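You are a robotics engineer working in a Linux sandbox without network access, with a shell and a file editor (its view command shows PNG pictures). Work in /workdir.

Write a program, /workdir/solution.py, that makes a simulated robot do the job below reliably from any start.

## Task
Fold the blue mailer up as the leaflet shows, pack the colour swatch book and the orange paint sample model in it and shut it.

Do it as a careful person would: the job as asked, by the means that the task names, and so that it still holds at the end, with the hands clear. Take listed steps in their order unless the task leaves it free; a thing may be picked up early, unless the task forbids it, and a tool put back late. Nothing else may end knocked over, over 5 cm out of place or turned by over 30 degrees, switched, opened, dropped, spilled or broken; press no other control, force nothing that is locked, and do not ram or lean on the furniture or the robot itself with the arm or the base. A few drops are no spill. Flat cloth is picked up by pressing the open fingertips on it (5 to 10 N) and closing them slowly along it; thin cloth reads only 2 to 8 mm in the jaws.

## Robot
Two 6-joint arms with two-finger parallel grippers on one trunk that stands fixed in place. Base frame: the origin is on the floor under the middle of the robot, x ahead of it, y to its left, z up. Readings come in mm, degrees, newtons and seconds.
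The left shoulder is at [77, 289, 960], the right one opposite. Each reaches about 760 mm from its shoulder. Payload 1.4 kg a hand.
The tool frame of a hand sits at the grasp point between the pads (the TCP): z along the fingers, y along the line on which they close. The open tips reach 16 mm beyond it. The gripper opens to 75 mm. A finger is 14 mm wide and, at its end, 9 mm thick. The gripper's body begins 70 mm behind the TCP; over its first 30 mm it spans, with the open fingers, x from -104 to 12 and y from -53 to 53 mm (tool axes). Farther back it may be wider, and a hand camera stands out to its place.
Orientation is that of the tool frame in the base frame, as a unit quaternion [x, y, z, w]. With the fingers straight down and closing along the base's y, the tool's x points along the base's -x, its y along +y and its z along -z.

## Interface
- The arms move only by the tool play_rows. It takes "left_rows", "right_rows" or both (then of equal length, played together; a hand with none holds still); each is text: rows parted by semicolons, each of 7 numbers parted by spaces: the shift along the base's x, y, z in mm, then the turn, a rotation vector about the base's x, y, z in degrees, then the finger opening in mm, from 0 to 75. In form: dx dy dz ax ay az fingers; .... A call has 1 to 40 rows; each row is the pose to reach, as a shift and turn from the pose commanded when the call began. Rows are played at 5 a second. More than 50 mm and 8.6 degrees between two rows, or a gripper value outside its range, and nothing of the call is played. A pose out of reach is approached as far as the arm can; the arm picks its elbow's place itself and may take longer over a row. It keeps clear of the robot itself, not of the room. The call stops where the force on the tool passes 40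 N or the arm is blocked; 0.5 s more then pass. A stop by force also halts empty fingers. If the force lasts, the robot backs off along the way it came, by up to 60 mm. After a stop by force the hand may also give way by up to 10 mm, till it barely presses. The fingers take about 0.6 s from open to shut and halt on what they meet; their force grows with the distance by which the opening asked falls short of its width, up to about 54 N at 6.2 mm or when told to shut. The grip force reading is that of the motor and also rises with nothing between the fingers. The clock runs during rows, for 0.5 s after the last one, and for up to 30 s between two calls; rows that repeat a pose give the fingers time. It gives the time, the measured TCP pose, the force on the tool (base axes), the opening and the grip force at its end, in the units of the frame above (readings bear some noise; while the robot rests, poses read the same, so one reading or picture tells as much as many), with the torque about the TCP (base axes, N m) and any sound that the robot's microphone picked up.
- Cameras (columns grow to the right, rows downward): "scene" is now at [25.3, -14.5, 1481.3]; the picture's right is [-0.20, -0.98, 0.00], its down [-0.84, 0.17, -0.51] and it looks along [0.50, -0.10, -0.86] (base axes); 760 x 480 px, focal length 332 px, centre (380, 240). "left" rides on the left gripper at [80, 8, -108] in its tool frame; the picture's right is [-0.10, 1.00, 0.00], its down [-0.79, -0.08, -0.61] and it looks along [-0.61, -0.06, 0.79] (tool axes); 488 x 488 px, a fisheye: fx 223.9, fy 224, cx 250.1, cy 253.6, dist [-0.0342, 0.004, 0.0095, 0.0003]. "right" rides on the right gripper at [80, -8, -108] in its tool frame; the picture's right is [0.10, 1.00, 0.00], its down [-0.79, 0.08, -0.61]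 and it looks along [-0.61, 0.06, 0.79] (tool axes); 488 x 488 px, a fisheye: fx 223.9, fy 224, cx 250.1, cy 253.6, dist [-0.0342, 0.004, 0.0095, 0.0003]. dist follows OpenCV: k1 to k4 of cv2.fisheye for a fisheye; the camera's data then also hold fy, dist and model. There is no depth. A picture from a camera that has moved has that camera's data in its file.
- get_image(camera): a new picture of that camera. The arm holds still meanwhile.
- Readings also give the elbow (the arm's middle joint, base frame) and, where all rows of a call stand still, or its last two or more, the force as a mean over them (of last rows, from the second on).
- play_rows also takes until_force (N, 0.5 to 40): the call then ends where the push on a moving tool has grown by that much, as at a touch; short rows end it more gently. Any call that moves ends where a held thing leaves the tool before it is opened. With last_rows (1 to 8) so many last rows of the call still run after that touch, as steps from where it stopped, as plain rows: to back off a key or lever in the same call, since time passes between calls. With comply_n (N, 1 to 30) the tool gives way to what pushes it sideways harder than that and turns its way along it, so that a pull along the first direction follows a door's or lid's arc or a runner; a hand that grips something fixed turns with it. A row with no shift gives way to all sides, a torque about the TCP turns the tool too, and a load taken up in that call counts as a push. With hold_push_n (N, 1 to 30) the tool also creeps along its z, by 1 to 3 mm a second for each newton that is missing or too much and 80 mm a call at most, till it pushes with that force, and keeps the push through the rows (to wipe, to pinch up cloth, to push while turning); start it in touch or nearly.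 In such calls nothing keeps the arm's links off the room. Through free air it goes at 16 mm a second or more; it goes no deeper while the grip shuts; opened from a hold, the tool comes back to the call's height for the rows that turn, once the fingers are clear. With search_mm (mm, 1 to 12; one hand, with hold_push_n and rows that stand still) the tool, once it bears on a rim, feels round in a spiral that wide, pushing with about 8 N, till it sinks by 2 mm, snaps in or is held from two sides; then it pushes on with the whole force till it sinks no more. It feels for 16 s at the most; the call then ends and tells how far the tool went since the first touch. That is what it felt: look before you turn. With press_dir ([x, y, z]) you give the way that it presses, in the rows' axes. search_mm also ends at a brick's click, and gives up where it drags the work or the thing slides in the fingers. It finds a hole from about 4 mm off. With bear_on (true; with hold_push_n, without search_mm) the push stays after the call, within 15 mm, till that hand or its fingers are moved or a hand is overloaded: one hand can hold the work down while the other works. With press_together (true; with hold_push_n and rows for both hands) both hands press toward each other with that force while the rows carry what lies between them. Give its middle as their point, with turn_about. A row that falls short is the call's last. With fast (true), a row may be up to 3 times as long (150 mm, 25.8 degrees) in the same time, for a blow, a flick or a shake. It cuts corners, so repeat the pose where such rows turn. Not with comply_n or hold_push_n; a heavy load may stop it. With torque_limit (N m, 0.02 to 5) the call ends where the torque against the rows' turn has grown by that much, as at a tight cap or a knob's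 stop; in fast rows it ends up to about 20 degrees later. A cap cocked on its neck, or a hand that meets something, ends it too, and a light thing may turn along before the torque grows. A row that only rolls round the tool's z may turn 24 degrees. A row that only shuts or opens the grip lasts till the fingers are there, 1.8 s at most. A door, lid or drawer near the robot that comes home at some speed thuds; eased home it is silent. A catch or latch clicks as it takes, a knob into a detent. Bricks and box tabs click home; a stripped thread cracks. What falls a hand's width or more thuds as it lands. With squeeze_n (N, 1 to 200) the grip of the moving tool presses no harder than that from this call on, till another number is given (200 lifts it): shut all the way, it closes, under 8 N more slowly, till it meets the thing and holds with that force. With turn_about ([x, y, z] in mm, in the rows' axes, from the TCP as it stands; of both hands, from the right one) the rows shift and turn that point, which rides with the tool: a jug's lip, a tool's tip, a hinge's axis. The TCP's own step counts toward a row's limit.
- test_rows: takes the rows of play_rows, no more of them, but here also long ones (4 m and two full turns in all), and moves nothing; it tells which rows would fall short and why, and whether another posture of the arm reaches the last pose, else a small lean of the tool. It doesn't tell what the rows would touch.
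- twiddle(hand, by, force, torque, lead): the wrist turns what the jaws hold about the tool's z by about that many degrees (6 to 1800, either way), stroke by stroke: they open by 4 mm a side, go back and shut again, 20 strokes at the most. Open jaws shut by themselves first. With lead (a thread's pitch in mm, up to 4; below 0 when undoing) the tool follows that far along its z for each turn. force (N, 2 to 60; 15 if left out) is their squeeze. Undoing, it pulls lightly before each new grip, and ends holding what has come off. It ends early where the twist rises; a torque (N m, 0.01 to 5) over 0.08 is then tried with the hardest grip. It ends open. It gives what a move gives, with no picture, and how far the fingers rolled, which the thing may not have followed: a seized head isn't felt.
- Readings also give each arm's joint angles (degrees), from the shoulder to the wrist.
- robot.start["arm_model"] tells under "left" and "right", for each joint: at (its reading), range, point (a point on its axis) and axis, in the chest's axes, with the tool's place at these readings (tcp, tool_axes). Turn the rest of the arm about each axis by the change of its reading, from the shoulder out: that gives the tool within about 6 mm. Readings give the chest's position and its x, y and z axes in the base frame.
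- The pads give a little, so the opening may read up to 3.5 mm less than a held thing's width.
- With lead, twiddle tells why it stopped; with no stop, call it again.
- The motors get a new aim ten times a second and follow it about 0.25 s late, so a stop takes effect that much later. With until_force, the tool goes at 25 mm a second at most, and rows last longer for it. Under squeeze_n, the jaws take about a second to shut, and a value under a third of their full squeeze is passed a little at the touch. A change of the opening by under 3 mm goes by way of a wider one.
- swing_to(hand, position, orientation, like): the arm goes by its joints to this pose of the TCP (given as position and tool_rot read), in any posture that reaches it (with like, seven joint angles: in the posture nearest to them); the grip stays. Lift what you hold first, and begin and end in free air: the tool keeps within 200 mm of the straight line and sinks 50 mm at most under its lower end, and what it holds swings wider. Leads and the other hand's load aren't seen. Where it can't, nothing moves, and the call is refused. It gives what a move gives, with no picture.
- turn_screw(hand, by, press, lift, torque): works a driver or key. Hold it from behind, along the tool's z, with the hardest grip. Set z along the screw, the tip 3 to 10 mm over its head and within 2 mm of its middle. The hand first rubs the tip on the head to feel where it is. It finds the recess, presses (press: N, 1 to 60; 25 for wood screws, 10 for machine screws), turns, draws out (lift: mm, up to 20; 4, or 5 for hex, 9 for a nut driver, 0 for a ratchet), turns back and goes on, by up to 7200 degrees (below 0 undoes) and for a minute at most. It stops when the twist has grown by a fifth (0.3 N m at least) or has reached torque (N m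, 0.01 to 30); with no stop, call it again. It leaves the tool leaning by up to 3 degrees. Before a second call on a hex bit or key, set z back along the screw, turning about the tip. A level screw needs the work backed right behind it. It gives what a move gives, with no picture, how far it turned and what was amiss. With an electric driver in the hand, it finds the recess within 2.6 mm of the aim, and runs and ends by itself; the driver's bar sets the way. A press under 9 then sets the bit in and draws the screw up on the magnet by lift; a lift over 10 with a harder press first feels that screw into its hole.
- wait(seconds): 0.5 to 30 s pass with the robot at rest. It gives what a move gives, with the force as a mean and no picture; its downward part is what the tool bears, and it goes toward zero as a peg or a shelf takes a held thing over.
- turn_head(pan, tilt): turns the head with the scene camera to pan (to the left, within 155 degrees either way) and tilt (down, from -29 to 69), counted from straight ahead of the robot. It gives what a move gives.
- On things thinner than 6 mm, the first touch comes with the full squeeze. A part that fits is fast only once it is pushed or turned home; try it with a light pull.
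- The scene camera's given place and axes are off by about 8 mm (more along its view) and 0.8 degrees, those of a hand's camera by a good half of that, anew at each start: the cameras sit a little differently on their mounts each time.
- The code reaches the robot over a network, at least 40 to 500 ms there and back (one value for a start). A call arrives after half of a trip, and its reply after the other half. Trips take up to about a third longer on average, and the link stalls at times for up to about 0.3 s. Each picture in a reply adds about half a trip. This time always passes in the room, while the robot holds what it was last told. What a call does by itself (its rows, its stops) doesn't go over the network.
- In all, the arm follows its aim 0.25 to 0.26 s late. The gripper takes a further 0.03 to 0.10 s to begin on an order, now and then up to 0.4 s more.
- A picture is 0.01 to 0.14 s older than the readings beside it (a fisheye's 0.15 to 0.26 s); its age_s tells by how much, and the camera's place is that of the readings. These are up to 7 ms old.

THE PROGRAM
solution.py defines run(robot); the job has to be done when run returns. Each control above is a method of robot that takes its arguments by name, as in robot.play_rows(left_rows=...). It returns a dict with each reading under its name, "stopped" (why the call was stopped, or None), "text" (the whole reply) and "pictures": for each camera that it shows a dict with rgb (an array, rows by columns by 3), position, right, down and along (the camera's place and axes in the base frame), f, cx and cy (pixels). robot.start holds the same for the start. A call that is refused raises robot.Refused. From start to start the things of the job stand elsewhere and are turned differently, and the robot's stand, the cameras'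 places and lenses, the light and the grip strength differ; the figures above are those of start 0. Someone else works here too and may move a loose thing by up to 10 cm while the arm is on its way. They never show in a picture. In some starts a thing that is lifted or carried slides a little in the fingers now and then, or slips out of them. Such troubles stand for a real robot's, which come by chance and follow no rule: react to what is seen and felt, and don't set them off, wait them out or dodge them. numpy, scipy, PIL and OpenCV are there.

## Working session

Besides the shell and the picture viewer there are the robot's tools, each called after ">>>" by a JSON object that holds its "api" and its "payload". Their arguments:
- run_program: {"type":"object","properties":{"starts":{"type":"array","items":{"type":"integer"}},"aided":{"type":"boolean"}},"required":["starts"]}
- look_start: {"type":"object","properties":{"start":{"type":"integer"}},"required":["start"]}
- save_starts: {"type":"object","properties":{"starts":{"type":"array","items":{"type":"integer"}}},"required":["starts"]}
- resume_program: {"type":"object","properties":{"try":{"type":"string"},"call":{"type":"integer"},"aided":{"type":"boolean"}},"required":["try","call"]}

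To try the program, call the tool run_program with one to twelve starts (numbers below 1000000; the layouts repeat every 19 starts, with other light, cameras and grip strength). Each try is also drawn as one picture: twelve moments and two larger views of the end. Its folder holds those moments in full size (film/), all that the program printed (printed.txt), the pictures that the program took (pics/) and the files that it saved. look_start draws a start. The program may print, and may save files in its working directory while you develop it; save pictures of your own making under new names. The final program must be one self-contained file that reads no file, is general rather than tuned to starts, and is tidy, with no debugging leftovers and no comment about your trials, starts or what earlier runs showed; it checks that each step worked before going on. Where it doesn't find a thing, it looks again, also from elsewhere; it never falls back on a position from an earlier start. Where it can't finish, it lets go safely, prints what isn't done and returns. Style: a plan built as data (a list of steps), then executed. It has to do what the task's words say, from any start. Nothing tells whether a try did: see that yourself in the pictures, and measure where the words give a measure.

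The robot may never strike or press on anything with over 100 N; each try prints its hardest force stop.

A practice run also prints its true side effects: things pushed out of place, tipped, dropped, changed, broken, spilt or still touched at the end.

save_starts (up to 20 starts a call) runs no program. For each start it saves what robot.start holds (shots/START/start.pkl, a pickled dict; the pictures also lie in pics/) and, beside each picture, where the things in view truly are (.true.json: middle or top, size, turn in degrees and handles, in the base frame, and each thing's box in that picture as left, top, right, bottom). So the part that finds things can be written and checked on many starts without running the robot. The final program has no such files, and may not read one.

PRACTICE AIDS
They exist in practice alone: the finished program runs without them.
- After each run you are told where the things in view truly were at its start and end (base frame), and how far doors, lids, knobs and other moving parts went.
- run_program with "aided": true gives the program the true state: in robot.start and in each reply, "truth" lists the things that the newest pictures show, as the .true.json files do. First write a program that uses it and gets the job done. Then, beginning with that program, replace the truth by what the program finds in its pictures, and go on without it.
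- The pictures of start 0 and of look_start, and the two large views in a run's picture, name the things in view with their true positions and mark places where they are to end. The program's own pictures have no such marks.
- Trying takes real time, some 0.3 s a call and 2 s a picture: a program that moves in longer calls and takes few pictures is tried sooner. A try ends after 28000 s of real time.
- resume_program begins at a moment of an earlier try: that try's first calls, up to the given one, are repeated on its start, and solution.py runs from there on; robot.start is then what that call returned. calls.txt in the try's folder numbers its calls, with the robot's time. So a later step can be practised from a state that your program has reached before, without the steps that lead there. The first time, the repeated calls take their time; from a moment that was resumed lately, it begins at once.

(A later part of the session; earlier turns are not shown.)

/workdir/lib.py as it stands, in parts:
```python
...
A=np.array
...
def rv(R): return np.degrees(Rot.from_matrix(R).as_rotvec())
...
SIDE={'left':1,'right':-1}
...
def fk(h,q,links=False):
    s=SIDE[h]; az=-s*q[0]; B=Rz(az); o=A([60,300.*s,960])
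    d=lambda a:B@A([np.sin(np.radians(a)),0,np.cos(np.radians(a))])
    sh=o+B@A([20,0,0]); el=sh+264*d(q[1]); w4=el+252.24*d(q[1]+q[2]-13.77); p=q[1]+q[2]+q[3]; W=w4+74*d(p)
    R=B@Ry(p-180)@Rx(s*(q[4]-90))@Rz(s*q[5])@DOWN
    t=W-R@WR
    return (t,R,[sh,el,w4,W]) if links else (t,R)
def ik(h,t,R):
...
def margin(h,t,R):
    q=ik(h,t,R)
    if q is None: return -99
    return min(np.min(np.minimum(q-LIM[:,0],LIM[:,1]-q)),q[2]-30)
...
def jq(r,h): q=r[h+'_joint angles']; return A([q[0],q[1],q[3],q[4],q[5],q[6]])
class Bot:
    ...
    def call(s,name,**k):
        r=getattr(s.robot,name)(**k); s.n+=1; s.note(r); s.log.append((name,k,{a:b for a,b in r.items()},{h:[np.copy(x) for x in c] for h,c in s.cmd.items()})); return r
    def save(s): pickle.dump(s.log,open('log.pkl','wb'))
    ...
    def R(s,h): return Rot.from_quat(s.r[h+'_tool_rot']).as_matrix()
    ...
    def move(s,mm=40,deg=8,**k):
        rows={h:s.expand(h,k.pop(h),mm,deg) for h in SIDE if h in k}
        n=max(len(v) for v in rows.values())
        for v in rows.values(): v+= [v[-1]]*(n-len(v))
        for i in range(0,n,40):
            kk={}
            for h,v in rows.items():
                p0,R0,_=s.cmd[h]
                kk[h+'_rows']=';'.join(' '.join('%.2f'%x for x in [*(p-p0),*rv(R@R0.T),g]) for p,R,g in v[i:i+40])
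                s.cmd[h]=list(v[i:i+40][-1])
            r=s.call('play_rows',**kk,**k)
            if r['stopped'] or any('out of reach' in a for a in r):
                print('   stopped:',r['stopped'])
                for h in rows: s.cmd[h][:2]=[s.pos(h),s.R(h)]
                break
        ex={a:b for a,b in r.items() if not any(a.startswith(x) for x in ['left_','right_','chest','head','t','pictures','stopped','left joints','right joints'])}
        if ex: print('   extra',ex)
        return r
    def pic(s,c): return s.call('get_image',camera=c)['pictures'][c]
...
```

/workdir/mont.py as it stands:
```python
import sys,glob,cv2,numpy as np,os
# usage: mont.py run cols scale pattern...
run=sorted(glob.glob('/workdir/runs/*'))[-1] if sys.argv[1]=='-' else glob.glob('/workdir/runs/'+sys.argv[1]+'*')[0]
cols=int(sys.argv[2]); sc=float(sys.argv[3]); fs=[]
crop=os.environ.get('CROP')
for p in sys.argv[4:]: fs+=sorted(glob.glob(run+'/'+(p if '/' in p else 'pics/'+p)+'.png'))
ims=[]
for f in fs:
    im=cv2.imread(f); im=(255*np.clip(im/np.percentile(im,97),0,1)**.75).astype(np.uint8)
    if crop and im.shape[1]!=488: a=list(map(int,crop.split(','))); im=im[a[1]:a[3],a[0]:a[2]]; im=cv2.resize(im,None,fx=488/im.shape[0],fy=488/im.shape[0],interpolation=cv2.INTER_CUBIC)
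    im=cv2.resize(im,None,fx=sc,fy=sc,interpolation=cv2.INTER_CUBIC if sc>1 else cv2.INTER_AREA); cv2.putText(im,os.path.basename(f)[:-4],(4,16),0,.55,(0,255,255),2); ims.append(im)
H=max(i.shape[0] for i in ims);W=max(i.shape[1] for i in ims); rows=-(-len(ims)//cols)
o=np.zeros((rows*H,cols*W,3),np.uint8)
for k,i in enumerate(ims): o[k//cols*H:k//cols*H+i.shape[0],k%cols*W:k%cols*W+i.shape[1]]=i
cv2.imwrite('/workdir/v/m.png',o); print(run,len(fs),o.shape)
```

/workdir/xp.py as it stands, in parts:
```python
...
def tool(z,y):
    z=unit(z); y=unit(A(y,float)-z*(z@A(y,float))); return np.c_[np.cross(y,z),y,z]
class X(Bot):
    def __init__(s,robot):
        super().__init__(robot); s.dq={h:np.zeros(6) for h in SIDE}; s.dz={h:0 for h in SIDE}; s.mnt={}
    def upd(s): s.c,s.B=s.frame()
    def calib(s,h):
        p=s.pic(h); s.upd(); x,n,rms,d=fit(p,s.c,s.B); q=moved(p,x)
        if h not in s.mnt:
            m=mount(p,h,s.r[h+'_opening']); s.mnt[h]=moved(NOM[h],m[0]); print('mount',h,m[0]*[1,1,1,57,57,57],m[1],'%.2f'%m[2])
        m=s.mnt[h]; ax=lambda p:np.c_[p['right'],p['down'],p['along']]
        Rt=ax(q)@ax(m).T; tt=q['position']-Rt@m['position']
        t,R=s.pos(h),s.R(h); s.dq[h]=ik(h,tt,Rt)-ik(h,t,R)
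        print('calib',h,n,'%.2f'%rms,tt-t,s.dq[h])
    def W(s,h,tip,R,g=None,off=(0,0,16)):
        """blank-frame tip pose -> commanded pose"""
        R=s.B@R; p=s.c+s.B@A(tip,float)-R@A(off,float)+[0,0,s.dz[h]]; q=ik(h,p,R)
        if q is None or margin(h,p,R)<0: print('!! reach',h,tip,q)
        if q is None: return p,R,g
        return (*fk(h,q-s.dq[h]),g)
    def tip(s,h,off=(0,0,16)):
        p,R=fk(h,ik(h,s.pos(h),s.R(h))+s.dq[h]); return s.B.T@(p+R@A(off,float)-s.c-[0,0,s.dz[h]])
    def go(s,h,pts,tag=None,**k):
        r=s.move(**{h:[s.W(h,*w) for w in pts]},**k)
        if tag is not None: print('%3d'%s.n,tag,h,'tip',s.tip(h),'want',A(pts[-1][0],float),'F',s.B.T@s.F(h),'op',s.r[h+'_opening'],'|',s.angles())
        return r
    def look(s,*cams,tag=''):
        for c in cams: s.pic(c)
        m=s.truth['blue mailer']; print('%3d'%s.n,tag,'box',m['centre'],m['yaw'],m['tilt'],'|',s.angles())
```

>>> {"api": "run_program", "payload": {"starts": [5], "aided": true}}

```text
start 5: the program ran to its end; ended at 74 s after 46 calls; force stops 1, the hardest at 47 N; side effects: sample box right side is still touched; picture: runs/006_start5/film.png
truly, at the start (base frame, mm): blue mailer middle [428.0, 197.0, 741.0], turned -106.0 degrees; colour swatch book middle [508.0, -290.0, 752.0], turned -148.0 degrees; blue mailer inside top [432.0, 196.0, 743.0], turned -106.0 degrees; orange paint sample model middle [466.0, -227.0, 753.0], turned -143.0 degrees; blue mailer front wall middle [350.0, 219.0, 741.0], turned to 0.0 degrees (shut 90.0, open 0.0); blue mailer right front ear middle [321.0, 116.0, 741.0], turned to -0.0 degrees (shut 90.0, open 0.0); blue mailer right outer wall middle [395.0, 82.0, 741.0], turned to -0.0 degrees (shut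 90.0, open 0.0); blue mailer left front ear middle [380.0, 322.0, 741.0], turned to -0.0 degrees (shut 90.0, open 0.0); blue mailer right wall top middle [386.0, 50.0, 741.0], turned to -0.0 degrees (shut 90.0, open 0.0); blue mailer back wall middle [507.0, 174.0, 741.0], turned to -0.0 degrees (shut 90.0, open 0.0); blue mailer left outer wall middle [461.0, 311.0, 741.0], turned to -0.0 degrees (shut 90.0, open 0.0); blue mailer right inner wall middle [377.0, 18.0, 741.0], turned to -0.0 degrees (shut 90.0, open 0.0); blue mailer right back ear middle [476.0, 71.0, 741.0], turned to 0.0 degrees (shut 90.0, open 0.0); blue mailer left wall top middle [470.0, 344.0, 741.0], turned to -0.0 degrees (shut 90.0, open 0.0); blue mailer left back ear middle [535.0, 278.0, 741.0], turned to 0.0 degrees (shut 90.0, open 0.0); blue mailer left inner wall middle [480.0, 375.0, 741.0], turned to -0.0 degrees (shut 90.0, open 0.0)
truly, at the end (base frame, mm): blue mailer middle [398.0, 122.0, 741.0], turned -98.0 degrees; blue mailer inside top [402.0, 121.0, 743.0], turned -98.0 degrees; orange paint sample model middle [466.0, -227.0, 753.0], turned -143.0 degrees; blue mailer right wall top middle [377.0, -30.0, 742.0], turned to 0.3 degrees (shut 90.0, open 0.0); blue mailer right outer wall middle [382.0, 4.0, 741.0], turned to -0.0 degrees (shut 90.0, open 0.0); blue mailer right inner wall middle [372.0, -62.0, 742.0], turned to -0.0 degrees (shut 90.0, open 0.0); blue mailer right back ear middle [463.0, 4.0, 742.0], turned to 0.1 degrees (shut 90.0, open 0.0); blue mailer front wall middle [317.0, 133.0, 742.0], turned to 0.2 degrees (shut 90.0, open 0.0); blue mailer right front ear middle [303.0, 26.0, 742.0], turned to 0.0 degrees (shut 90.0, open 0.0); blue mailer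 left front ear middle [333.0, 239.0, 742.0], turned to 0.0 degrees (shut 90.0, open 0.0); blue mailer left outer wall middle [414.0, 240.0, 742.0], turned to 0.0 degrees (shut 90.0, open 0.0); blue mailer back wall middle [479.0, 110.0, 741.0], turned to -0.0 degrees (shut 90.0, open 0.0); blue mailer right lid wing middle [545.0, 1.0, 742.0], turned to 0.1 degrees (shut 90.0, open 0.0); blue mailer left wall top middle [419.0, 273.0, 742.0], turned to -0.0 degrees (shut 90.0, open 0.0); blue mailer left inner wall middle [423.0, 306.0, 741.0], turned to 0.0 degrees (shut 90.0, open 0.0); blue mailer lid middle [559.0, 100.0, 741.0], turned to 0.0 degrees (shut 90.0, open 0.0)
truly, parts that move: blue mailer front wall turns from 90 (shut) to 0 (open) degrees: 0 at the start, 0 to 0.2 on the way, 0.2 at the end; blue mailer right front ear turns from 90 (shut) to 0 (open) degrees: -0 at the start, -0 to -0 on the way, 0 at the end; blue mailer right outer wall turns from 90 (shut) to 0 (open) degrees: -0 at the start, -0 to -0 on the way, -0 at the end; blue mailer left front ear turns from 90 (shut) to 0 (open) degrees: -0 at the start, -0 to -0 on the way, 0 at the end; blue mailer right wall top turns from 90 (shut) to 0 (open) degrees: -0 at the start, -0 to 0.3 on the way, 0.3 at the end; blue mailer back wall turns from 90 (shut) to 0 (open) degrees: -0 at the start, -0 to -0 on the way, -0 at the end; blue mailer left outer wall turns from 90 (shut) to 0 (open) degrees: -0 at the start, -0 to -0 on the way, 0 at the end; blue mailer right inner wall turns from 90 (shut) to 0 (open) degrees: -0 at the start, -0 to -0 on the way, -0 at the end
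 [398.0, 121.0, 742.0] -98.0 0 | 
   extra {'stops so far': '1, the hardest at 47 N'}
 21 arc left tip [ -50.7 -114.9    4. ] want [ -50. -102.   12.] F [-0.6 -1.9 -0.4] op 0.3 | 
 22  box [398.0, 121.0, 741.0] -98.0 0 | 
   extra {'stops so far': '1, the hardest at 47 N'}
 23 arc left tip [ -50.3 -105.8   15.3] want [ -50. -100.   20.] F [ 0.3 -0.1 -1.7] op 0.3 | 
 24  box [398.0, 121.0, 741.0] -98.0 0 | 
   extra {'stops so far': '1, the hardest at 47 N'}
 25 arc left tip [-50.3 -98.2  25. ] want [-50. -92.  30.] F [ 0.8 -0.2 -0.9] op 0.3 | 
 26  box [398.0, 121.0, 741.0] -98.0 0 | 
   extra {'stops so far': '1, the hardest at 47 N'}
 27 arc left tip [-50.1 -87.   32.6] want [-50. -80.  38.] F [-0.2 -1.4  0.4] op 0.3 | 
 28  box [398.0, 121.0, 741.0] -98.0 0 | 
   extra {'stops so far': '1, the hardest at 47 N'}
 29 arc left tip [-49.9 -70.2  38.9] want [-50. -65.  42.] F [ 0.6 -0.7  0.2] op 0.3 | 
 30  box [398.0, 122.0, 741.0] -98.0 0 | 
   extra {'stops so far': '1, the hardest at 47 N'}
 31 arc left tip [-50.2 -58.2  41.7] want [-50. -54.  45.] F [-0.4 -1.4 -0.1] op 0.3 | 
 32  box [398.0, 122.0, 741.0] -98.0 0 | 
   extra {'stops so far': '1, the hardest at 47 N'}
 33 over left tip [-50.4 -58.8  41.5] want [-50. -54.  45.] F [ 0.3 -0.4  0.1] op 0.3 | 
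   extra {'stops so far': '1, the hardest at 47 N'}
 34 back left tip [ -50.7 -122.5   41.4] want [ -50. -120.   45.] F [-0.1  2.  -0.4] op 0.3 | 
 35  box [398.0, 122.0, 741.0] -98.0 0 | 
   extra {'stops so far': '1, the hardest at 47 N'}
 36 over left tip [-50.7 -45.3  42. ] want [-50. -40.  45.] F [ 0.3 -0.9  0.6] op 0.3 | 
   extra {'stops so far': '1, the hardest at 47 N'}
 37 back left tip [ -50.  -123.5   42. ] want [ -50. -120.   45.] F [-0.2  1.7 -1.5] op 0.3 | 
 38  box [398.0, 122.0, 741.0] -98.0 0 | 
   extra {'stops so far': '1, the hardest at 47 N'}
 39 over left tip [-49.5 -33.1  39.5] want [-50. -28.  42.] F [ 0.1 -1.4 -0.1] op 0.3 | 
   extra {'stops so far': '1, the hardest at 47 N'}
 40 back left tip [ -49.5 -122.3   42.9] want [ -50. -120.   45.] F [-0.3  3.1 -1.4] op 0.3 | 
 41  box [398.0, 122.0, 741.0] -98.0 0 | 
   extra {'stops so far': '1, the hardest at 47 N'}
 42 over left tip [-49.3 -19.3  29.6] want [-50. -15.  32.] F [ 0.5 -0.9  0.8] op 0.3 | 
   extra {'stops so far': '1, the hardest at 47 N'}
 43 back left tip [ -49.5 -123.    41.4] want [ -50. -120.   45.] F [-0.5  1.1  0.2] op 0.3 | 
 44  box [398.0, 122.0, 741.0] -98.0 0 | 
 46  box [398.0, 122.0, 741.0] -98.0 0 |
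```

```bash
cd /workdir && cat $(ls -d runs/* | tail -1)/printed.txt | cut -c1-200 | head -14; sed -i 's/    im=cv2.imread(f)$/    im=cv2.imread(f); im=(255*np.clip(im\/np.percentile(im,97),0,1)**.75).astype(np.uint8)/' mont.py; python3 mont.py - 5 0.6 '0[2-9]*_left'
```

```text
mount left [-4.9  3.1  5.6  0.2  0.4 -0.1] 79 0.21
calib left 194 0.34 [0.3 0.7 0.1] [ 0.5 -0.1  0.2 -0.2  1.2 -0.4]
  5 press left tip [0.1 2.4 2.1] want [  0.   0. -10.] F [ 0.2 -1.6  4.5] op 70.3 | 
  6 drag left tip [-6.   9.6  4. ] want [  0.   0. -10.] F [-2.   0.2  2.5] op 69.9 | 
  7 up left tip [-3.1 -0.5 67.6] want [ 0.  0. 70.] F [-1.   1.  -0.3] op 0.3 | 
calib left 206 0.35 [ 2.9  4.5 -2.5] [ 0.   0.4 -0.2 -0.1  1.6 -1.1]
  8  box [397.0, 121.0, 742.0] -98.0 0 | 
mount right [ 0.1 -3.6 -3.7 -0.3 -0.1 -0.1] 77 0.15
calib right 220 0.47 [ 1.8 -3.9 -1.5] [ 0.3  0.1 -0.   0.3  2.  -0.8]
 12 hold right tip [130.    2.    6.5] want [130.   0. -10.] F [ 3.3 -1.1  7.7] op 0.0 | 
calib left 168 0.22 [ 1.5  2.7 -4.2] [-0.   1.6 -0.2 -1.1  1.1 -1.4]
 15 down left tip [ -49.5 -124.8    0.4] want [ -50. -125.   -7.] F [ -6.7 -12.5  30.5] op 0.3 | 
 16  box [398.0, 121.0, 741.0] -98.0 0 | 
   stopped: stopped in row 3 (left hand): the force on the tool passed its limit at 47 N (the readings are from after the stop); the commanded pose is now the measured one
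/workdir/runs/006_start5 14 (879, 1465, 3)
```

View /workdir/v/m.png

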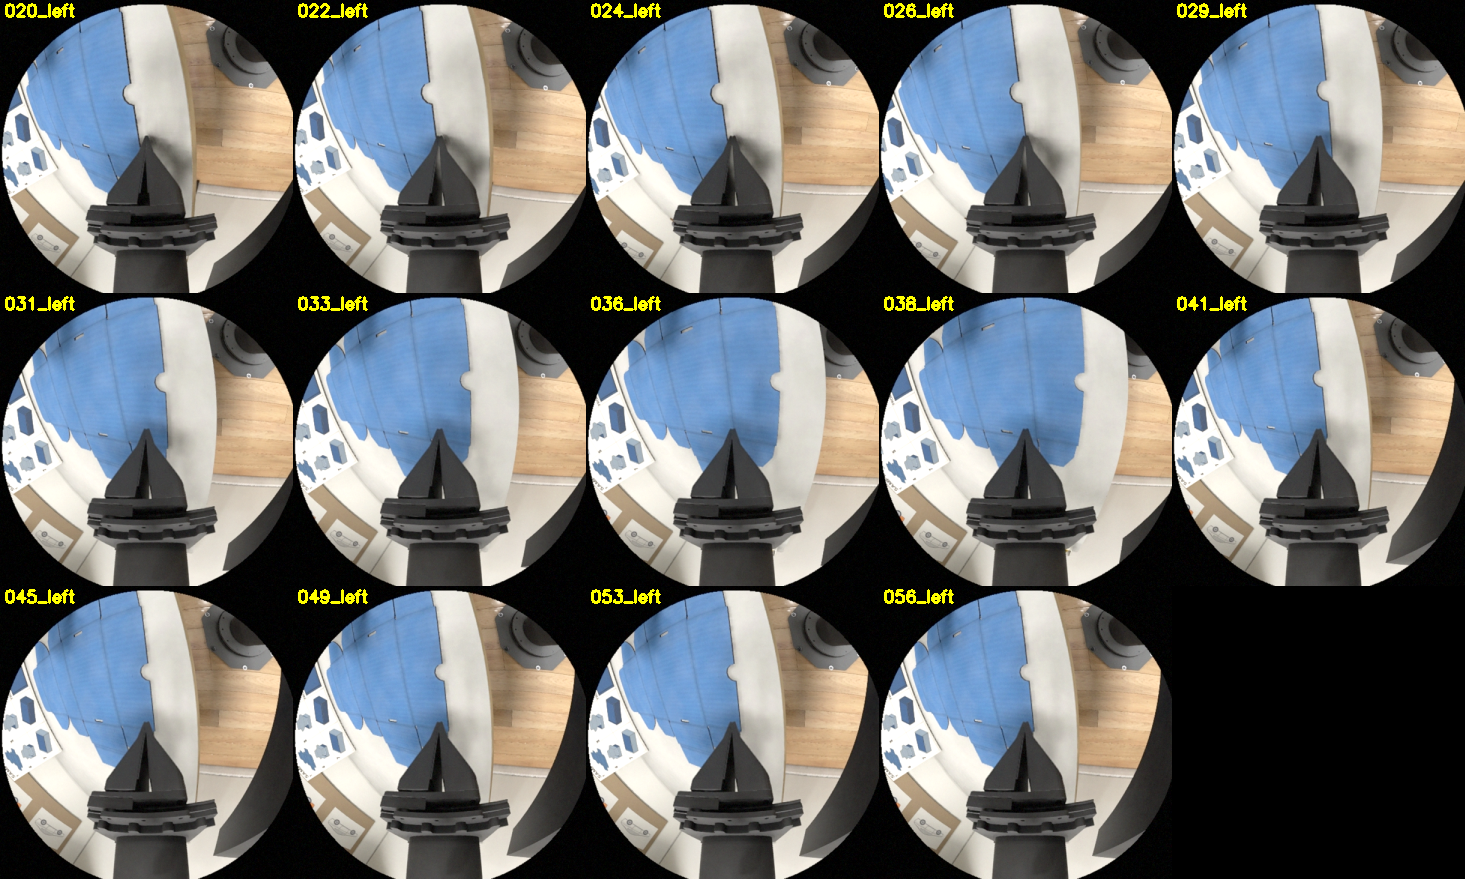

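```bash
cd /workdir && cat > dump.py <<'EOF'
import sys,glob
from lib import *
run=sorted(glob.glob('/workdir/runs/*'))[-1] if sys.argv[1]=='-' else glob.glob('/workdir/runs/'+sys.argv[1]+'*')[0]
log=pickle.load(open(run+'/log.pkl','rb')); h=sys.argv[2]
for i in range(int(sys.argv[3]),int(sys.argv[4])+1):
    name,k,r,cmd=log[i-1]
    if h+'_position' in r: print(i,name,r['t'],A(r[h+'_position']),'err',A(r[h+'_position'])-cmd[h][0],'F',A(r[h+'_force']),'T',r[h+'_torque'],'q',jq(r,h),'dq',jq(r,h)-ik(h,*cmd[h][:2]))
EOF
python3 dump.py - left 4 21;  python3 dump.py - right 11 13; sed -i "s/'left joints','right joints'\]/'left joints','right joints','stops so far']/" lib.py; CROP=180,60,580,380 python3 mont.py - 3 0.8 'film/0[3-5]*'
```

```text
5 play_rows 8.5 [429.9 195.6 758. ] err [ 2.2 -0.7 12.1] F [-1.6  0.3  4.5] T [0.02, 0.0, -0.01] q [15.3 48.  88.9 42.8 88.9  0.1] dq [ 0.1 -1.5 -0.6  1.6  0.1  0. ]
6 play_rows 11.4 [389.1  65.5 760.3] err [ 9.2  6.1 13.9] F [0.2 2.  2.5] T [-0.05, -0.01, 0.03] q [32.  49.3 85.7 43.9 89.7 32.9] dq [-0.9 -2.  -0.2  0.9  0.9 -0.9]
7 play_rows 12.7 [379.5  62.4 824.1] err [-0.5  3.  -2.4] F [ 1.   1.  -0.3] T [0.0, -0.01, -0.02] q [32.7 43.  81.5 56.  88.9 33.6] dq [-0.2  0.1  0.5 -0.2  0.1 -0.2]
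9 play_rows 14.8 [283.9 191.7 825.5] err [-0.1 -0.5 -1.8] F [ 1.4 -0.9 -0.9] T [0.05, 0.02, 0.05] q [ 22.2  14.8 125.4  39.8  88.6  15.5] dq [ 0.2  0.3  0.1 -0.3  0.2  0.4]
10 play_rows 17.7 [284.2 192.5 825.9] err [ 0.2  0.3 -1.4] F [2.2 0.  0. ] T [0.04, -0.03, 0.0] q [ 22.   14.6 125.4  39.8  88.6  15.4] dq [ 0.   0.1  0.1 -0.3  0.2  0.3]
12 play_rows 20.5 [284.1 192.6 825.9] err [ 0.1  0.4 -1.4] F [ 0.8 -0.9  0.3] T [0.0, 0.0, 0.01] q [ 22.   14.6 125.4  39.8  88.6  15.4] dq [ 0.   0.1  0.1 -0.3  0.2  0.3]
13 play_rows 23.6 [271.2 185.2 805.6] err [-0.4  0.5 -0.4] F [ 2.1 -0.1 -0.3] T [0.03, 0.06, -0.03] q [ 20.6 -10.5 165.5   0.7  93.4 102.4] dq [-0.5  0.2 -0.2  0.3 -0.5 -0.6]
15 play_rows 25.8 [273.9 185.4 759.2] err [-0.3 -0.2  7.2] F [-11.4   8.4  30.5] T [0.3, 0.3, -0.02] q [ 20.8  10.9 170.2 -27.1  94.  103.1] dq [-0.2 -2.9  1.   0.7 -0.3 -0. ]
17 play_rows 27.3 [277.4 185.  761.5] err [-19.6   2.6   6.9] F [0.2 0.6 1. ] T [-0.01, -0.05, -0.02] q [ 19.9  10.7 169.9 -27.2  93.1 102.8] dq [ 0.5 -4.3  5.8 -3.2 -0.6  1.1]
19 play_rows 29.2 [279.2 185.  759.9] err [-17.6   2.5  -4.7] F [-9.7  7.6 20.5] T [0.14, 0.22, -0.06] q [ 19.6   9.8 165.1 -16.7  92.9 102.4] dq [ 0.2 -1.   1.2  2.9 -0.8  0.7]
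21 play_rows 30.5 [284.7 184.9 763.7] err [-11.9   2.3  -7.8] F [-1.8  0.9 -0.4] T [0.0, 0.03, 0.0] q [ 19.6   8.9 164.  -15.1  93.3 102.1] dq [ 0.2  0.9  0.4  1.4 -0.4  0.4]
12 play_rows 20.5 [378.2 -10.1 763.1] err [ 1.9 -0.3 16.5] F [-1.5 -3.1  7.7] T [-0.08, 0.0, 0.05] q [ 39.8  40.8 101.1  20.8  74.  -38.9] dq [-0.  -2.3 -0.5  2.5  0.4  0. ]
13 play_rows 23.6 [378.2 -10.2 763.1] err [ 1.9 -0.4 16.5] F [-1.9 -2.7  8.1] T [-0.09, 0.02, 0.04] q [ 39.8  40.8 101.1  20.8  74.  -38.9] dq [-0.  -2.3 -0.5  2.5  0.4  0. ]
/workdir/runs/006_start5 3 (390, 1464, 3)
```

View /workdir/v/m.png

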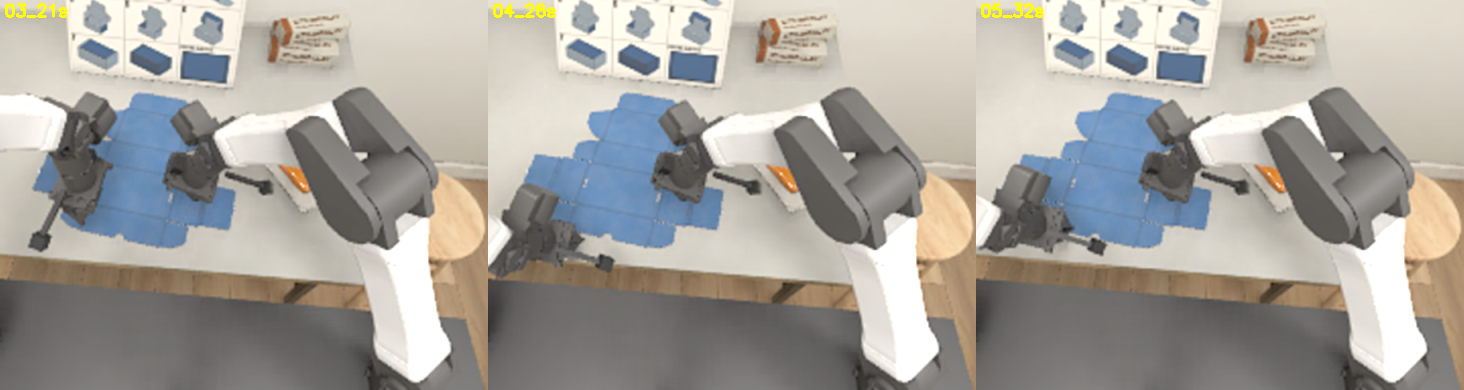

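```bash
cd /workdir && cat >> lib.py <<'EOF'
def jac(h,q,off=(0,0,0)):
    p0,R0=fk(h,q); p0=p0+R0@A(off,float); J=np.zeros((6,6))
    for i in range(6):
        d=np.zeros(6); d[i]=.01; p,R=fk(h,q+d); p=p+R@A(off,float)
        J[:3,i]=(p-p0)/1000/np.radians(.01); J[3:,i]=rv(R@R0.T)/.01
    return J
EOF
cat > /tmp/f.py <<'EOF'
import sys,glob; sys.path.insert(0,'/workdir')
from lib import *
np.set_printoptions(precision=2)
D=[]
for run in ['004_start16','005_start5','006_start5']:
    log=pickle.load(open(f'runs/{run}/log.pkl','rb')); bad={'left':False,'right':False}
    for name,k,r,cmd in log:
        if name!='play_rows': continue
        for h in SIDE:
            if h+'_rows' in k and (r['stopped'] or any('reach' in a for a in r)): bad[h]=True
            if bad[h]: continue
            q=ik(h,A(r[h+'_position']),Rot.from_quat(r[h+'_tool_rot']).as_matrix()); qc=ik(h,*cmd[h][:2])
            tau=jac(h,q).T@np.r_[r[h+'_force'],r[h+'_torque']]
            D.append(np.r_[np.radians(q-qc),tau])
            if np.linalg.norm(r[h+'_force'])>4 and h+'_rows' in k: print(run,h,'dq',q-qc,'tau',tau,'k',tau/np.radians(q-qc))
D=A(D)
for j in range(6): print(j,np.polyfit(D[:,j],D[:,6+j],1),np.corrcoef(D[:,j],D[:,6+j])[0,1],np.degrees(np.percentile(abs(D[:,j]),[50,80])))
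EOF
python3 /tmp/f.py
```

```text
005_start5 left dq [ 0.17  0.8  -0.45  0.04  0.1   0.13] tau [-0.4  -0.27 -1.24 -0.66  0.31  0.06] k [-135.57  -19.61  156.86 -968.9   178.29   28.91]
006_start5 left dq [-0.05 -0.05 -0.34  0.6  -0.14  0.08] tau [ 0.49  0.5   1.36  1.03 -0.22  0.14] k [-549.33 -601.1  -230.55   98.83   88.11  100.84]
006_start5 left dq [ 0.06 -1.38 -0.7   1.76  0.09 -0.  ] tau [ 0.07 -1.31 -0.14  0.59 -0.02 -0.  ] k [ 60.12  54.22  11.1   19.18 -10.78   4.31]
006_start5 right dq [-0.05 -2.28 -0.47  2.45  0.37  0.  ] tau [-0.5  -2.49 -0.53  0.5   0.12  0.  ] k [593.37  62.43  64.51  11.79  19.1   25.42]
006_start5 left dq [-0.26 -2.87  1.    0.63 -0.47 -0.07] tau [-0.47 -3.6   1.46 -0.22 -0.26 -0.01] k [104.3   71.92  83.96 -19.76  31.38   9.34]
0 [19.48 -0.06] 0.41166550712234956 [0.22 0.43]
1 [17.38  0.03] 0.5074235386140321 [0.38 2.19]
2 [26.89  0.02] 0.4540074375124003 [0.39 0.63]
3 [2.1  0.01] 0.15489304234778054 [0.45 1.57]
4 [3.12 0.02] 0.16562271284604918 [0.34 0.49]
5 [ 2.19 -0.  ] 0.31507193456540494 [0.13 0.74]
```

```bash
cd /workdir && python3 - <<'EOF'
s=open('xp.py').read()
a=s.index("    def W(");b=s.index("    def tip(")
s=s[:a]+'''    def W(s,h,tip,R,g=None,F=(0,0,0),off=(0,0,16)):
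        """blank-frame tip pose (+ force to exert) -> commanded pose"""
        R=s.B@R; p=s.c+s.B@A(tip,float)-R@A(off,float)+[0,0,s.dz[h]]; q=ik(h,p,R)
        if q is None or margin(h,p,R)<0: print('!! reach',h,tip,q)
        if q is None: return p,R,g
        return (*fk(h,q-s.dq[h]+np.degrees(jac(h,q,off)[:3].T@(s.B@A(F,float))/KP)),g)
    def touch(s,h,tip,R,g,F=2,off=(0,0,16)):
        tip=A(tip,float)
        s.go(h,[(tip+[0,0,12],R,g,(0,0,0),off)],mm=20)
        s.go(h,[(tip+[0,0,-2],R,g,(0,0,-F),off),(tip+[0,0,-2],R,g,(0,0,-F),off)],mm=6)
        z=s.tip(h,off)[2]-tip[2]; s.dz[h]+=z; print('%3d'%s.n,'touch',h,'%.1f'%z,s.tip(h,off),'F',s.B.T@s.F(h),'q',jq(s.r,h))
'''+s[b:]
s=s.replace("class X(","KP=A([80,80,80,10,10,10.])\nclass X(")
open('xp.py','w').write(s)
EOF
cat > solution.py <<'EOF'
import sys; sys.path.insert(0,'/workdir')
from xp import *
def run(robot):
    b=X(robot); b.upd(); L,R='left','right'
    b.call('turn_head',pan=5,tilt=60)
    D=tool([0,0,-1],[-1,0,0])
    H=tool([-.3,.3,-1],[-1,-1,0])
    t=np.radians(20); S=tool([0,np.sin(t),-np.cos(t)],[0,-1,0])
    b.move(right=[([330,-300,930],DOWN,75)])
    b.go(R,[([170,0,70],H,75)]); b.calib(R)
    b.touch(R,[125,0,2.5],H,0)
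    b.go(R,[([125,0,2.5],H,0,(0,0,-10))],tag='hold')
    b.go(L,[([-40,-120,90],D,75)])
    b.go(L,[([-40,-120,60],S,75)]); b.calib(L)
    b.touch(L,[-40,-122,0],S,0)
    b.go(L,[([-40,-114,0],S,0,(0,1,-.7)),([-40,-114,0],S,0,(0,3,-.7))],mm=4,tag='push'); b.look(L)
    for y,z,f in [(-114,5,3),(-113,12,3),(-109,20,2.5),(-100,30,2),(-85,38,1),(-68,42,.5),(-56,45,.5)]:
        b.go(L,[([-40,y,z],S,0,(0,f,.3))],mm=4,tag='arc'); b.look(L)
    for y,z in [(-56,45),(-40,45),(-28,42),(-15,32)]:
        b.go(L,[([-40,y,z],S,0,(0,.5,0))],mm=6,tag='over')
        b.go(L,[([-40,-90,45],S,0),([-40,-120,45],S,0)],mm=10); b.look(L)
    b.call('wait',seconds=10); b.look(L)
    b.save()
EOF
```

```text
(no output)
```

>>> {"api": "run_program", "payload": {"starts": [6], "aided": true}}

```text
start 6: the program ran to its end; ended at 59 s after 42 calls; force stops 0; side effects: sample box right side is still touched; picture: runs/007_start6/film.png
truly, at the start (base frame, mm): blue mailer middle [481.0, 114.0, 741.0], turned -77.0 degrees; colour swatch book middle [475.0, -227.0, 752.0], turned -91.0 degrees; blue mailer inside top [485.0, 115.0, 743.0], turned -77.0 degrees; orange paint sample model middle [399.0, -228.0, 753.0], turned -86.0 degrees; blue mailer left front ear middle [378.0, 200.0, 741.0], turned to -0.0 degrees (shut 90.0, open 0.0); blue mailer front wall middle [402.0, 95.0, 741.0], turned to 0.0 degrees (shut 90.0, open 0.0); blue mailer left outer wall middle [454.0, 230.0, 741.0], turned to -0.0 degrees (shut 90.0, open 0.0); blue mailer left wall top middle [446.0, 263.0, 741.0], turned to -0.0 degrees (shut 90.0, open 0.0); blue mailer left inner wall middle [438.0, 295.0, 741.0], turned to -0.0 degrees (shut 90.0, open 0.0); blue mailer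 left back ear middle [535.0, 237.0, 741.0], turned to 0.0 degrees (shut 90.0, open 0.0); blue mailer right front ear middle [427.0, -9.0, 741.0], turned to -0.0 degrees (shut 90.0, open 0.0); blue mailer back wall middle [561.0, 133.0, 741.0], turned to -0.0 degrees (shut 90.0, open 0.0); blue mailer right outer wall middle [508.0, -2.0, 741.0], turned to -0.0 degrees (shut 90.0, open 0.0); blue mailer right wall top middle [516.0, -35.0, 741.0], turned to -0.0 degrees (shut 90.0, open 0.0); blue mailer right back ear middle [584.0, 28.0, 741.0], turned to 0.0 degrees (shut 90.0, open 0.0); blue mailer left lid wing middle [616.0, 248.0, 741.0], turned to 0.0 degrees (shut 90.0, open 0.0)
truly, at the end (base frame, mm): blue mailer middle [481.0, 114.0, 741.0], turned -77.0 degrees; colour swatch book middle [475.0, -227.0, 752.0], turned -91.0 degrees; blue mailer inside top [485.0, 115.0, 743.0], turned -77.0 degrees; orange paint sample model middle [399.0, -228.0, 753.0], turned -86.0 degrees; blue mailer right outer wall middle [509.0, -2.0, 741.0], turned to -0.0 degrees (shut 90.0, open 0.0); blue mailer right wall top middle [516.0, -35.0, 741.0], turned to 0.4 degrees (shut 90.0, open 0.0); blue mailer right inner wall middle [524.0, -67.0, 742.0], turned to -0.0 degrees (shut 90.0, open 0.0); blue mailer right front ear middle [428.0, -9.0, 741.0], turned to 0.0 degrees (shut 90.0, open 0.0); blue mailer right back ear middle [584.0, 28.0, 741.0], turned to 0.0 degrees (shut 90.0, open 0.0); blue mailer front wall middle [402.0, 95.0, 742.0], turned to 0.0 degrees (shut 90.0, open 0.0); blue mailer left front ear middle [378.0, 200.0, 742.0], turned to -0.0 degrees (shut 90.0, open 0.0); blue mailer left outer wall middle [454.0, 230.0, 742.0], turned to -0.0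 degrees (shut 90.0, open 0.0); blue mailer left wall top middle [446.0, 263.0, 742.0], turned to -0.0 degrees (shut 90.0, open 0.0); blue mailer back wall middle [561.0, 133.0, 742.0], turned to -0.0 degrees (shut 90.0, open 0.0); blue mailer right lid wing middle [662.0, 55.0, 741.0], turned to 0.0 degrees (shut 90.0, open 0.0); blue mailer left back ear middle [535.0, 237.0, 742.0], turned to -0.0 degrees (shut 90.0, open 0.0)
truly, parts that move: blue mailer left front ear turns from 90 (shut) to 0 (open) degrees: -0 at the start, -0 to -0 on the way, -0 at the end; blue mailer front wall turns from 90 (shut) to 0 (open) degrees: 0 at the start, 0 to 0 on the way, 0 at the end; blue mailer left outer wall turns from 90 (shut) to 0 (open) degrees: -0 at the start, -0 to -0 on the way, -0 at the end; blue mailer left wall top turns from 90 (shut) to 0 (open) degrees: -0 at the start, -0 to -0 on the way, -0 at the end; blue mailer left inner wall turns from 90 (shut) to 0 (open) degrees: -0 at the start, -0 to -0 on the way, -0 at the end; blue mailer left back ear turns from 90 (shut) to 0 (open) degrees: 0 at the start, 0 to 0 on the way, -0 at the end; blue mailer right front ear turns from 90 (shut) to 0 (open) degrees: -0 at the start, -0 to -0 on the way, 0 at the end; blue mailer back wall turns from 90 (shut) to 0 (open) degrees: -0 at the start, -0 to -0 on the way, -0 at the end
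.  0.  0.5] op 0.3 | 
!! reach left [-40, -90, 45] [ 28.6   8.4 128.6  27.8 103.1 129.9]
!! reach left [-40, -120, 45] [ 32.9   4.2 133.3  28.3 104.2 134.1]
   stopped: None
   extra {'left hand out of reach, approached as far as the arm can': 'row 1 (row 1: joint 6 at its end (1 is at the shoulder); short by 9.0 mm and 2.0 degrees)'}
 31  box [481.0, 114.0, 741.0] -77.0 0 | 
!! reach left [-40, -40, 45] [ 22.8  15.8 119.4  28.3 101.5 124.1]
   stopped: None
   extra {'left hand out of reach, approached as far as the arm can': 'row 3 (row 3: joint 6 at its end (1 is at the shoulder); short by 5.0 mm and 1.0 degrees)'}
 32 over left tip [-51.1 -68.9  30.4] want [-40. -40.  45.] F [ 0.1 -0.3 -1.1] op 0.3 | 
!! reach left [-40, -90, 45] [ 28.6   8.4 128.6  27.8 103.1 129.9]
!! reach left [-40, -120, 45] [ 32.9   4.2 133.3  28.3 104.2 134.1]
   stopped: None
   extra {'left hand out of reach, approached as far as the arm can': 'row 1 (row 1: joint 6 at its end (1 is at the shoulder); short by 9.0 mm and 2.0 degrees)'}
 34  box [481.0, 114.0, 741.0] -77.0 0 | 
!! reach left [-40, -28, 42] [ 21.6  18.  117.3  28.1 101.2 123. ]
   stopped: None
   extra {'left hand out of reach, approached as far as the arm can': 'row 3 (row 3: joint 6 at its end (1 is at the shoulder); short by 5.0 mm and 1.0 degrees)'}
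 35 over left tip [-50.2 -58.7  33.8] want [-40. -28.  42.] F [-0.6 -0.7 -0.5] op 0.3 | 
!! reach left [-40, -90, 45] [ 28.6   8.4 128.6  27.8 103.1 129.9]
!! reach left [-40, -120, 45] [ 32.9   4.2 133.3  28.3 104.2 134.1]
   stopped: None
   extra {'left hand out of reach, approached as far as the arm can': 'row 1 (row 1: joint 6 at its end (1 is at the shoulder); short by 7.0 mm and 1.0 degrees)'}
 37  box [481.0, 114.0, 741.0] -77.0 0 | 
!! reach left [-40, -15, 32] [ 20.4  21.2 115.5  26.4 100.9 121.8]
   stopped: None
   extra {'left hand out of reach, approached as far as the arm can': 'row 5 (row 5: joint 6 at its end (1 is at the shoulder); short by 5.0 mm and 1.0 degrees)'}
 38 over left tip [-47.8 -38.3  35.3] want [-40. -15.  32.] F [-0.8 -1.8  0.4] op 0.3 | 
!! reach left [-40, -90, 45] [ 28.6   8.4 128.6  27.8 103.1 129.9]
!! reach left [-40, -120, 45] [ 32.9   4.2 133.3  28.3 104.2 134.1]
   stopped: None
   extra {'left hand out of reach, approached as far as the arm can': 'row 1 (row 1: joint 6 at its end (1 is at the shoulder); short by 7.0 mm and 1.0 degrees)'}
 40  box [481.0, 114.0, 741.0] -77.0 0 | 
 42  box [481.0, 114.0, 741.0] -77.0 0 |
```

```bash
cd /workdir && cat $(ls -d runs/* | tail -1)/printed.txt | cut -c1-200 | head -10; python3 mont.py - 5 0.6 '0[1-9]*_left'
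```

```text
mount right [-3.4  1.2  4.6 -0.   0.  -0.2] 77 0.22
calib right 216 0.33 [1.2 1.1 0.1] [ 1.  -0.5  0.9 -1.1  2.6 -1.9]
  6 touch right 3.1 [127.8  -3.1   2.5] F [ 0.7 -3.1  4.4] q [ 30.5  60.   65.   35.8  77.6 -22.8]
  7 hold right tip [129.8  -3.4   0.8] want [125.    0.    2.5] F [ 1.2 -4.4 10.9] op 0.0 | 
!! reach left [-40, -120, 60] [ 32.9  10.7 137.5  17.6 104.2 134.1]
   stopped: None
   extra {'left hand out of reach, approached as far as the arm can': 'row 11 (row 11: joint 6 at its end (1 is at the shoulder); short by 2.0 mm and 6.0 degrees)'}
mount left [-1.4 -0.2  6.5  0.   0.2  0.3] 79 0.18
calib left 205 0.23 [ 5.7 11.1 -5.2] [-1.3  1.5 -0.9  1.2  1.3  2.9]
!! reach left [ -40. -122.   12.] [ 33.2  20.4 140.8   4.7 104.3 134.4]
/workdir/runs/007_start6 14 (879, 1465, 3)
```

View /workdir/v/m.png

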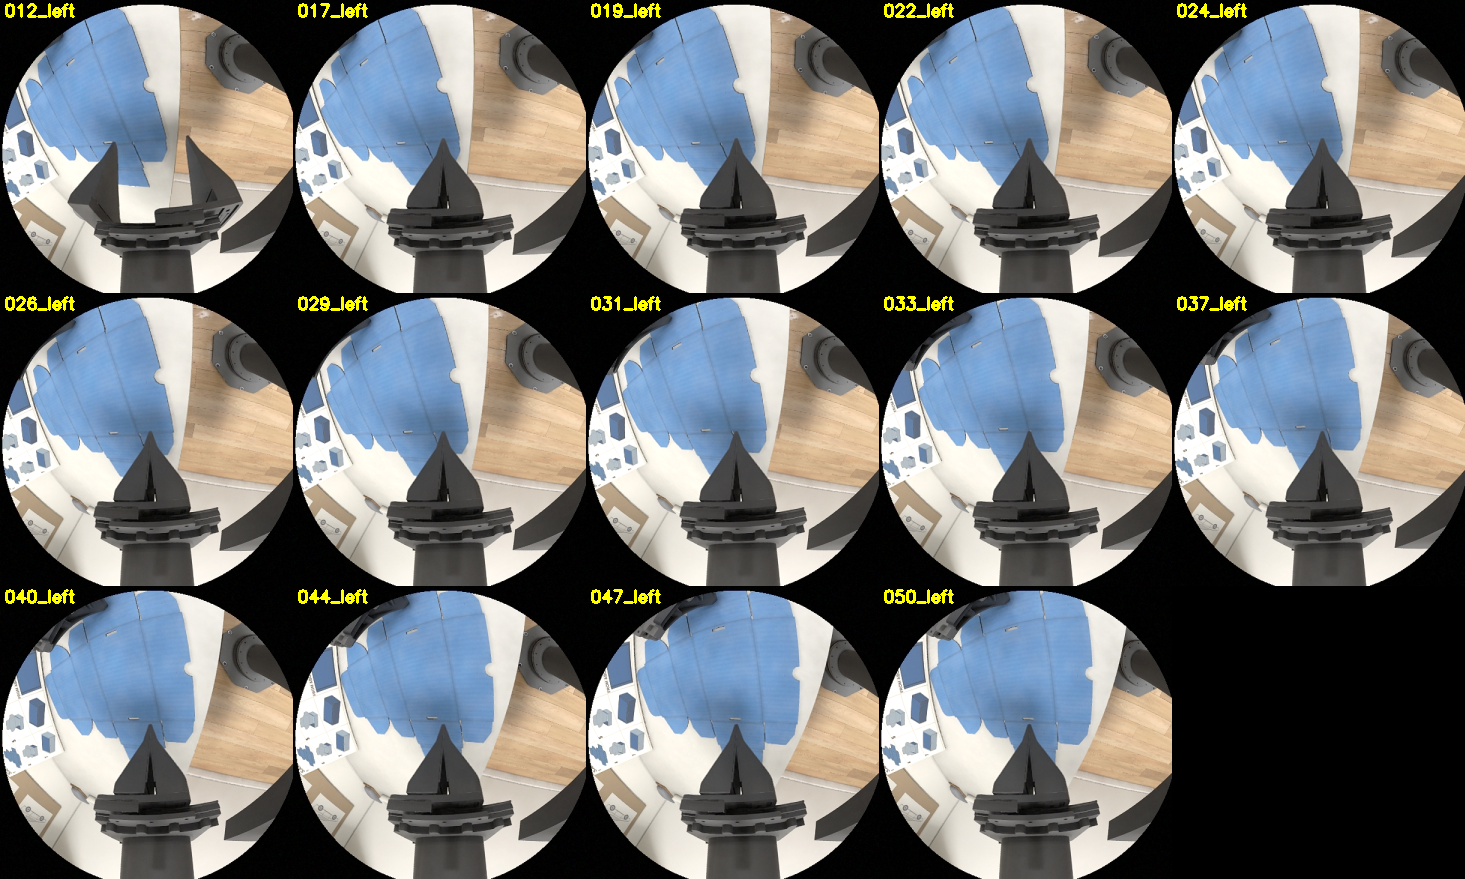

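```bash
cd /workdir && cat > dry.py <<'EOF'
"""offline kinematic dry run: python3 dry.py START"""
import sys,io,contextlib; from lib import *
import xp, solution
st=int(sys.argv[1]); S=pickle.load(open(f'shots/{st%19}/start.pkl','rb'))
T={}
for c in ['scene','left','right']:
    for t in json.load(open(f'shots/{st%19}/pics/000_{c}.true.json'))['things']: T[t['name']]=t
class Fake:
    dry=True
    def __init__(s):
        s.start=dict(S,truth=list(T.values())); s.r=dict(s.start); s.n=0
    def set(s,h,p,R,g=None):
        q=ik(h,p,R); m=margin(h,p,R)
        if m<3 or q[2]>158: print('call',s.n,h,'margin %.0f'%m,p,q,file=sys.stderr)
        s.r[h+'_position']=list(p); s.r[h+'_tool_rot']=Rot.from_matrix(R).as_quat()
        if g is not None: s.r[h+'_opening']=g
    def play_rows(s,**k):
        s.n+=1; n=0
        for h in SIDE:
            if h+'_rows' in k:
                p,R=A(s.r[h+'_position']),Rot.from_quat(s.r[h+'_tool_rot']).as_matrix()
                for row in k[h+'_rows'].split(';'):
                    v=A(row.split(),float); s.set(h,p+v[:3],Rot.from_rotvec(np.radians(v[3:6])).as_matrix()@R,v[6])
                n=k[h+'_rows'].count(';')+1
        s.r['t']+=n*.2+.7; return dict(s.r)
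    def swing_to(s,hand,position,orientation,like=None): s.n+=1; s.set(hand,A(position),Rot.from_quat(orientation).as_matrix()); return dict(s.r)
    def __getattr__(s,n):
        def f(**k): s.n+=1; return dict(s.r)
        return f
xp.X.calib=lambda s,h,**k:s.pic(h); Bot.save=lambda s:None
f=Fake()
with contextlib.redirect_stdout(io.StringIO()): solution.run(f)
print('dry ok',f.n,'calls',round(f.r['t']),'s')
EOF
sed -i 's/S=tool(\[0,np.sin(t),-np.cos(t)\],\[0,-1,0\])/S=tool([0,np.sin(t),-np.cos(t)],[0,1,0])/' solution.py; sed -i "s/print('!! reach',h,tip,q)/s.bad(h,tip,q)/" xp.py; cat >> xp.py <<'EOF'
    def bad(s,*a):
        if getattr(s.robot,'dry',False) is not True: s.save(); raise SystemExit('reach %s'%(a,))
EOF
python3 dry.py 6
```

```text
dry ok 42 calls 50 s
```

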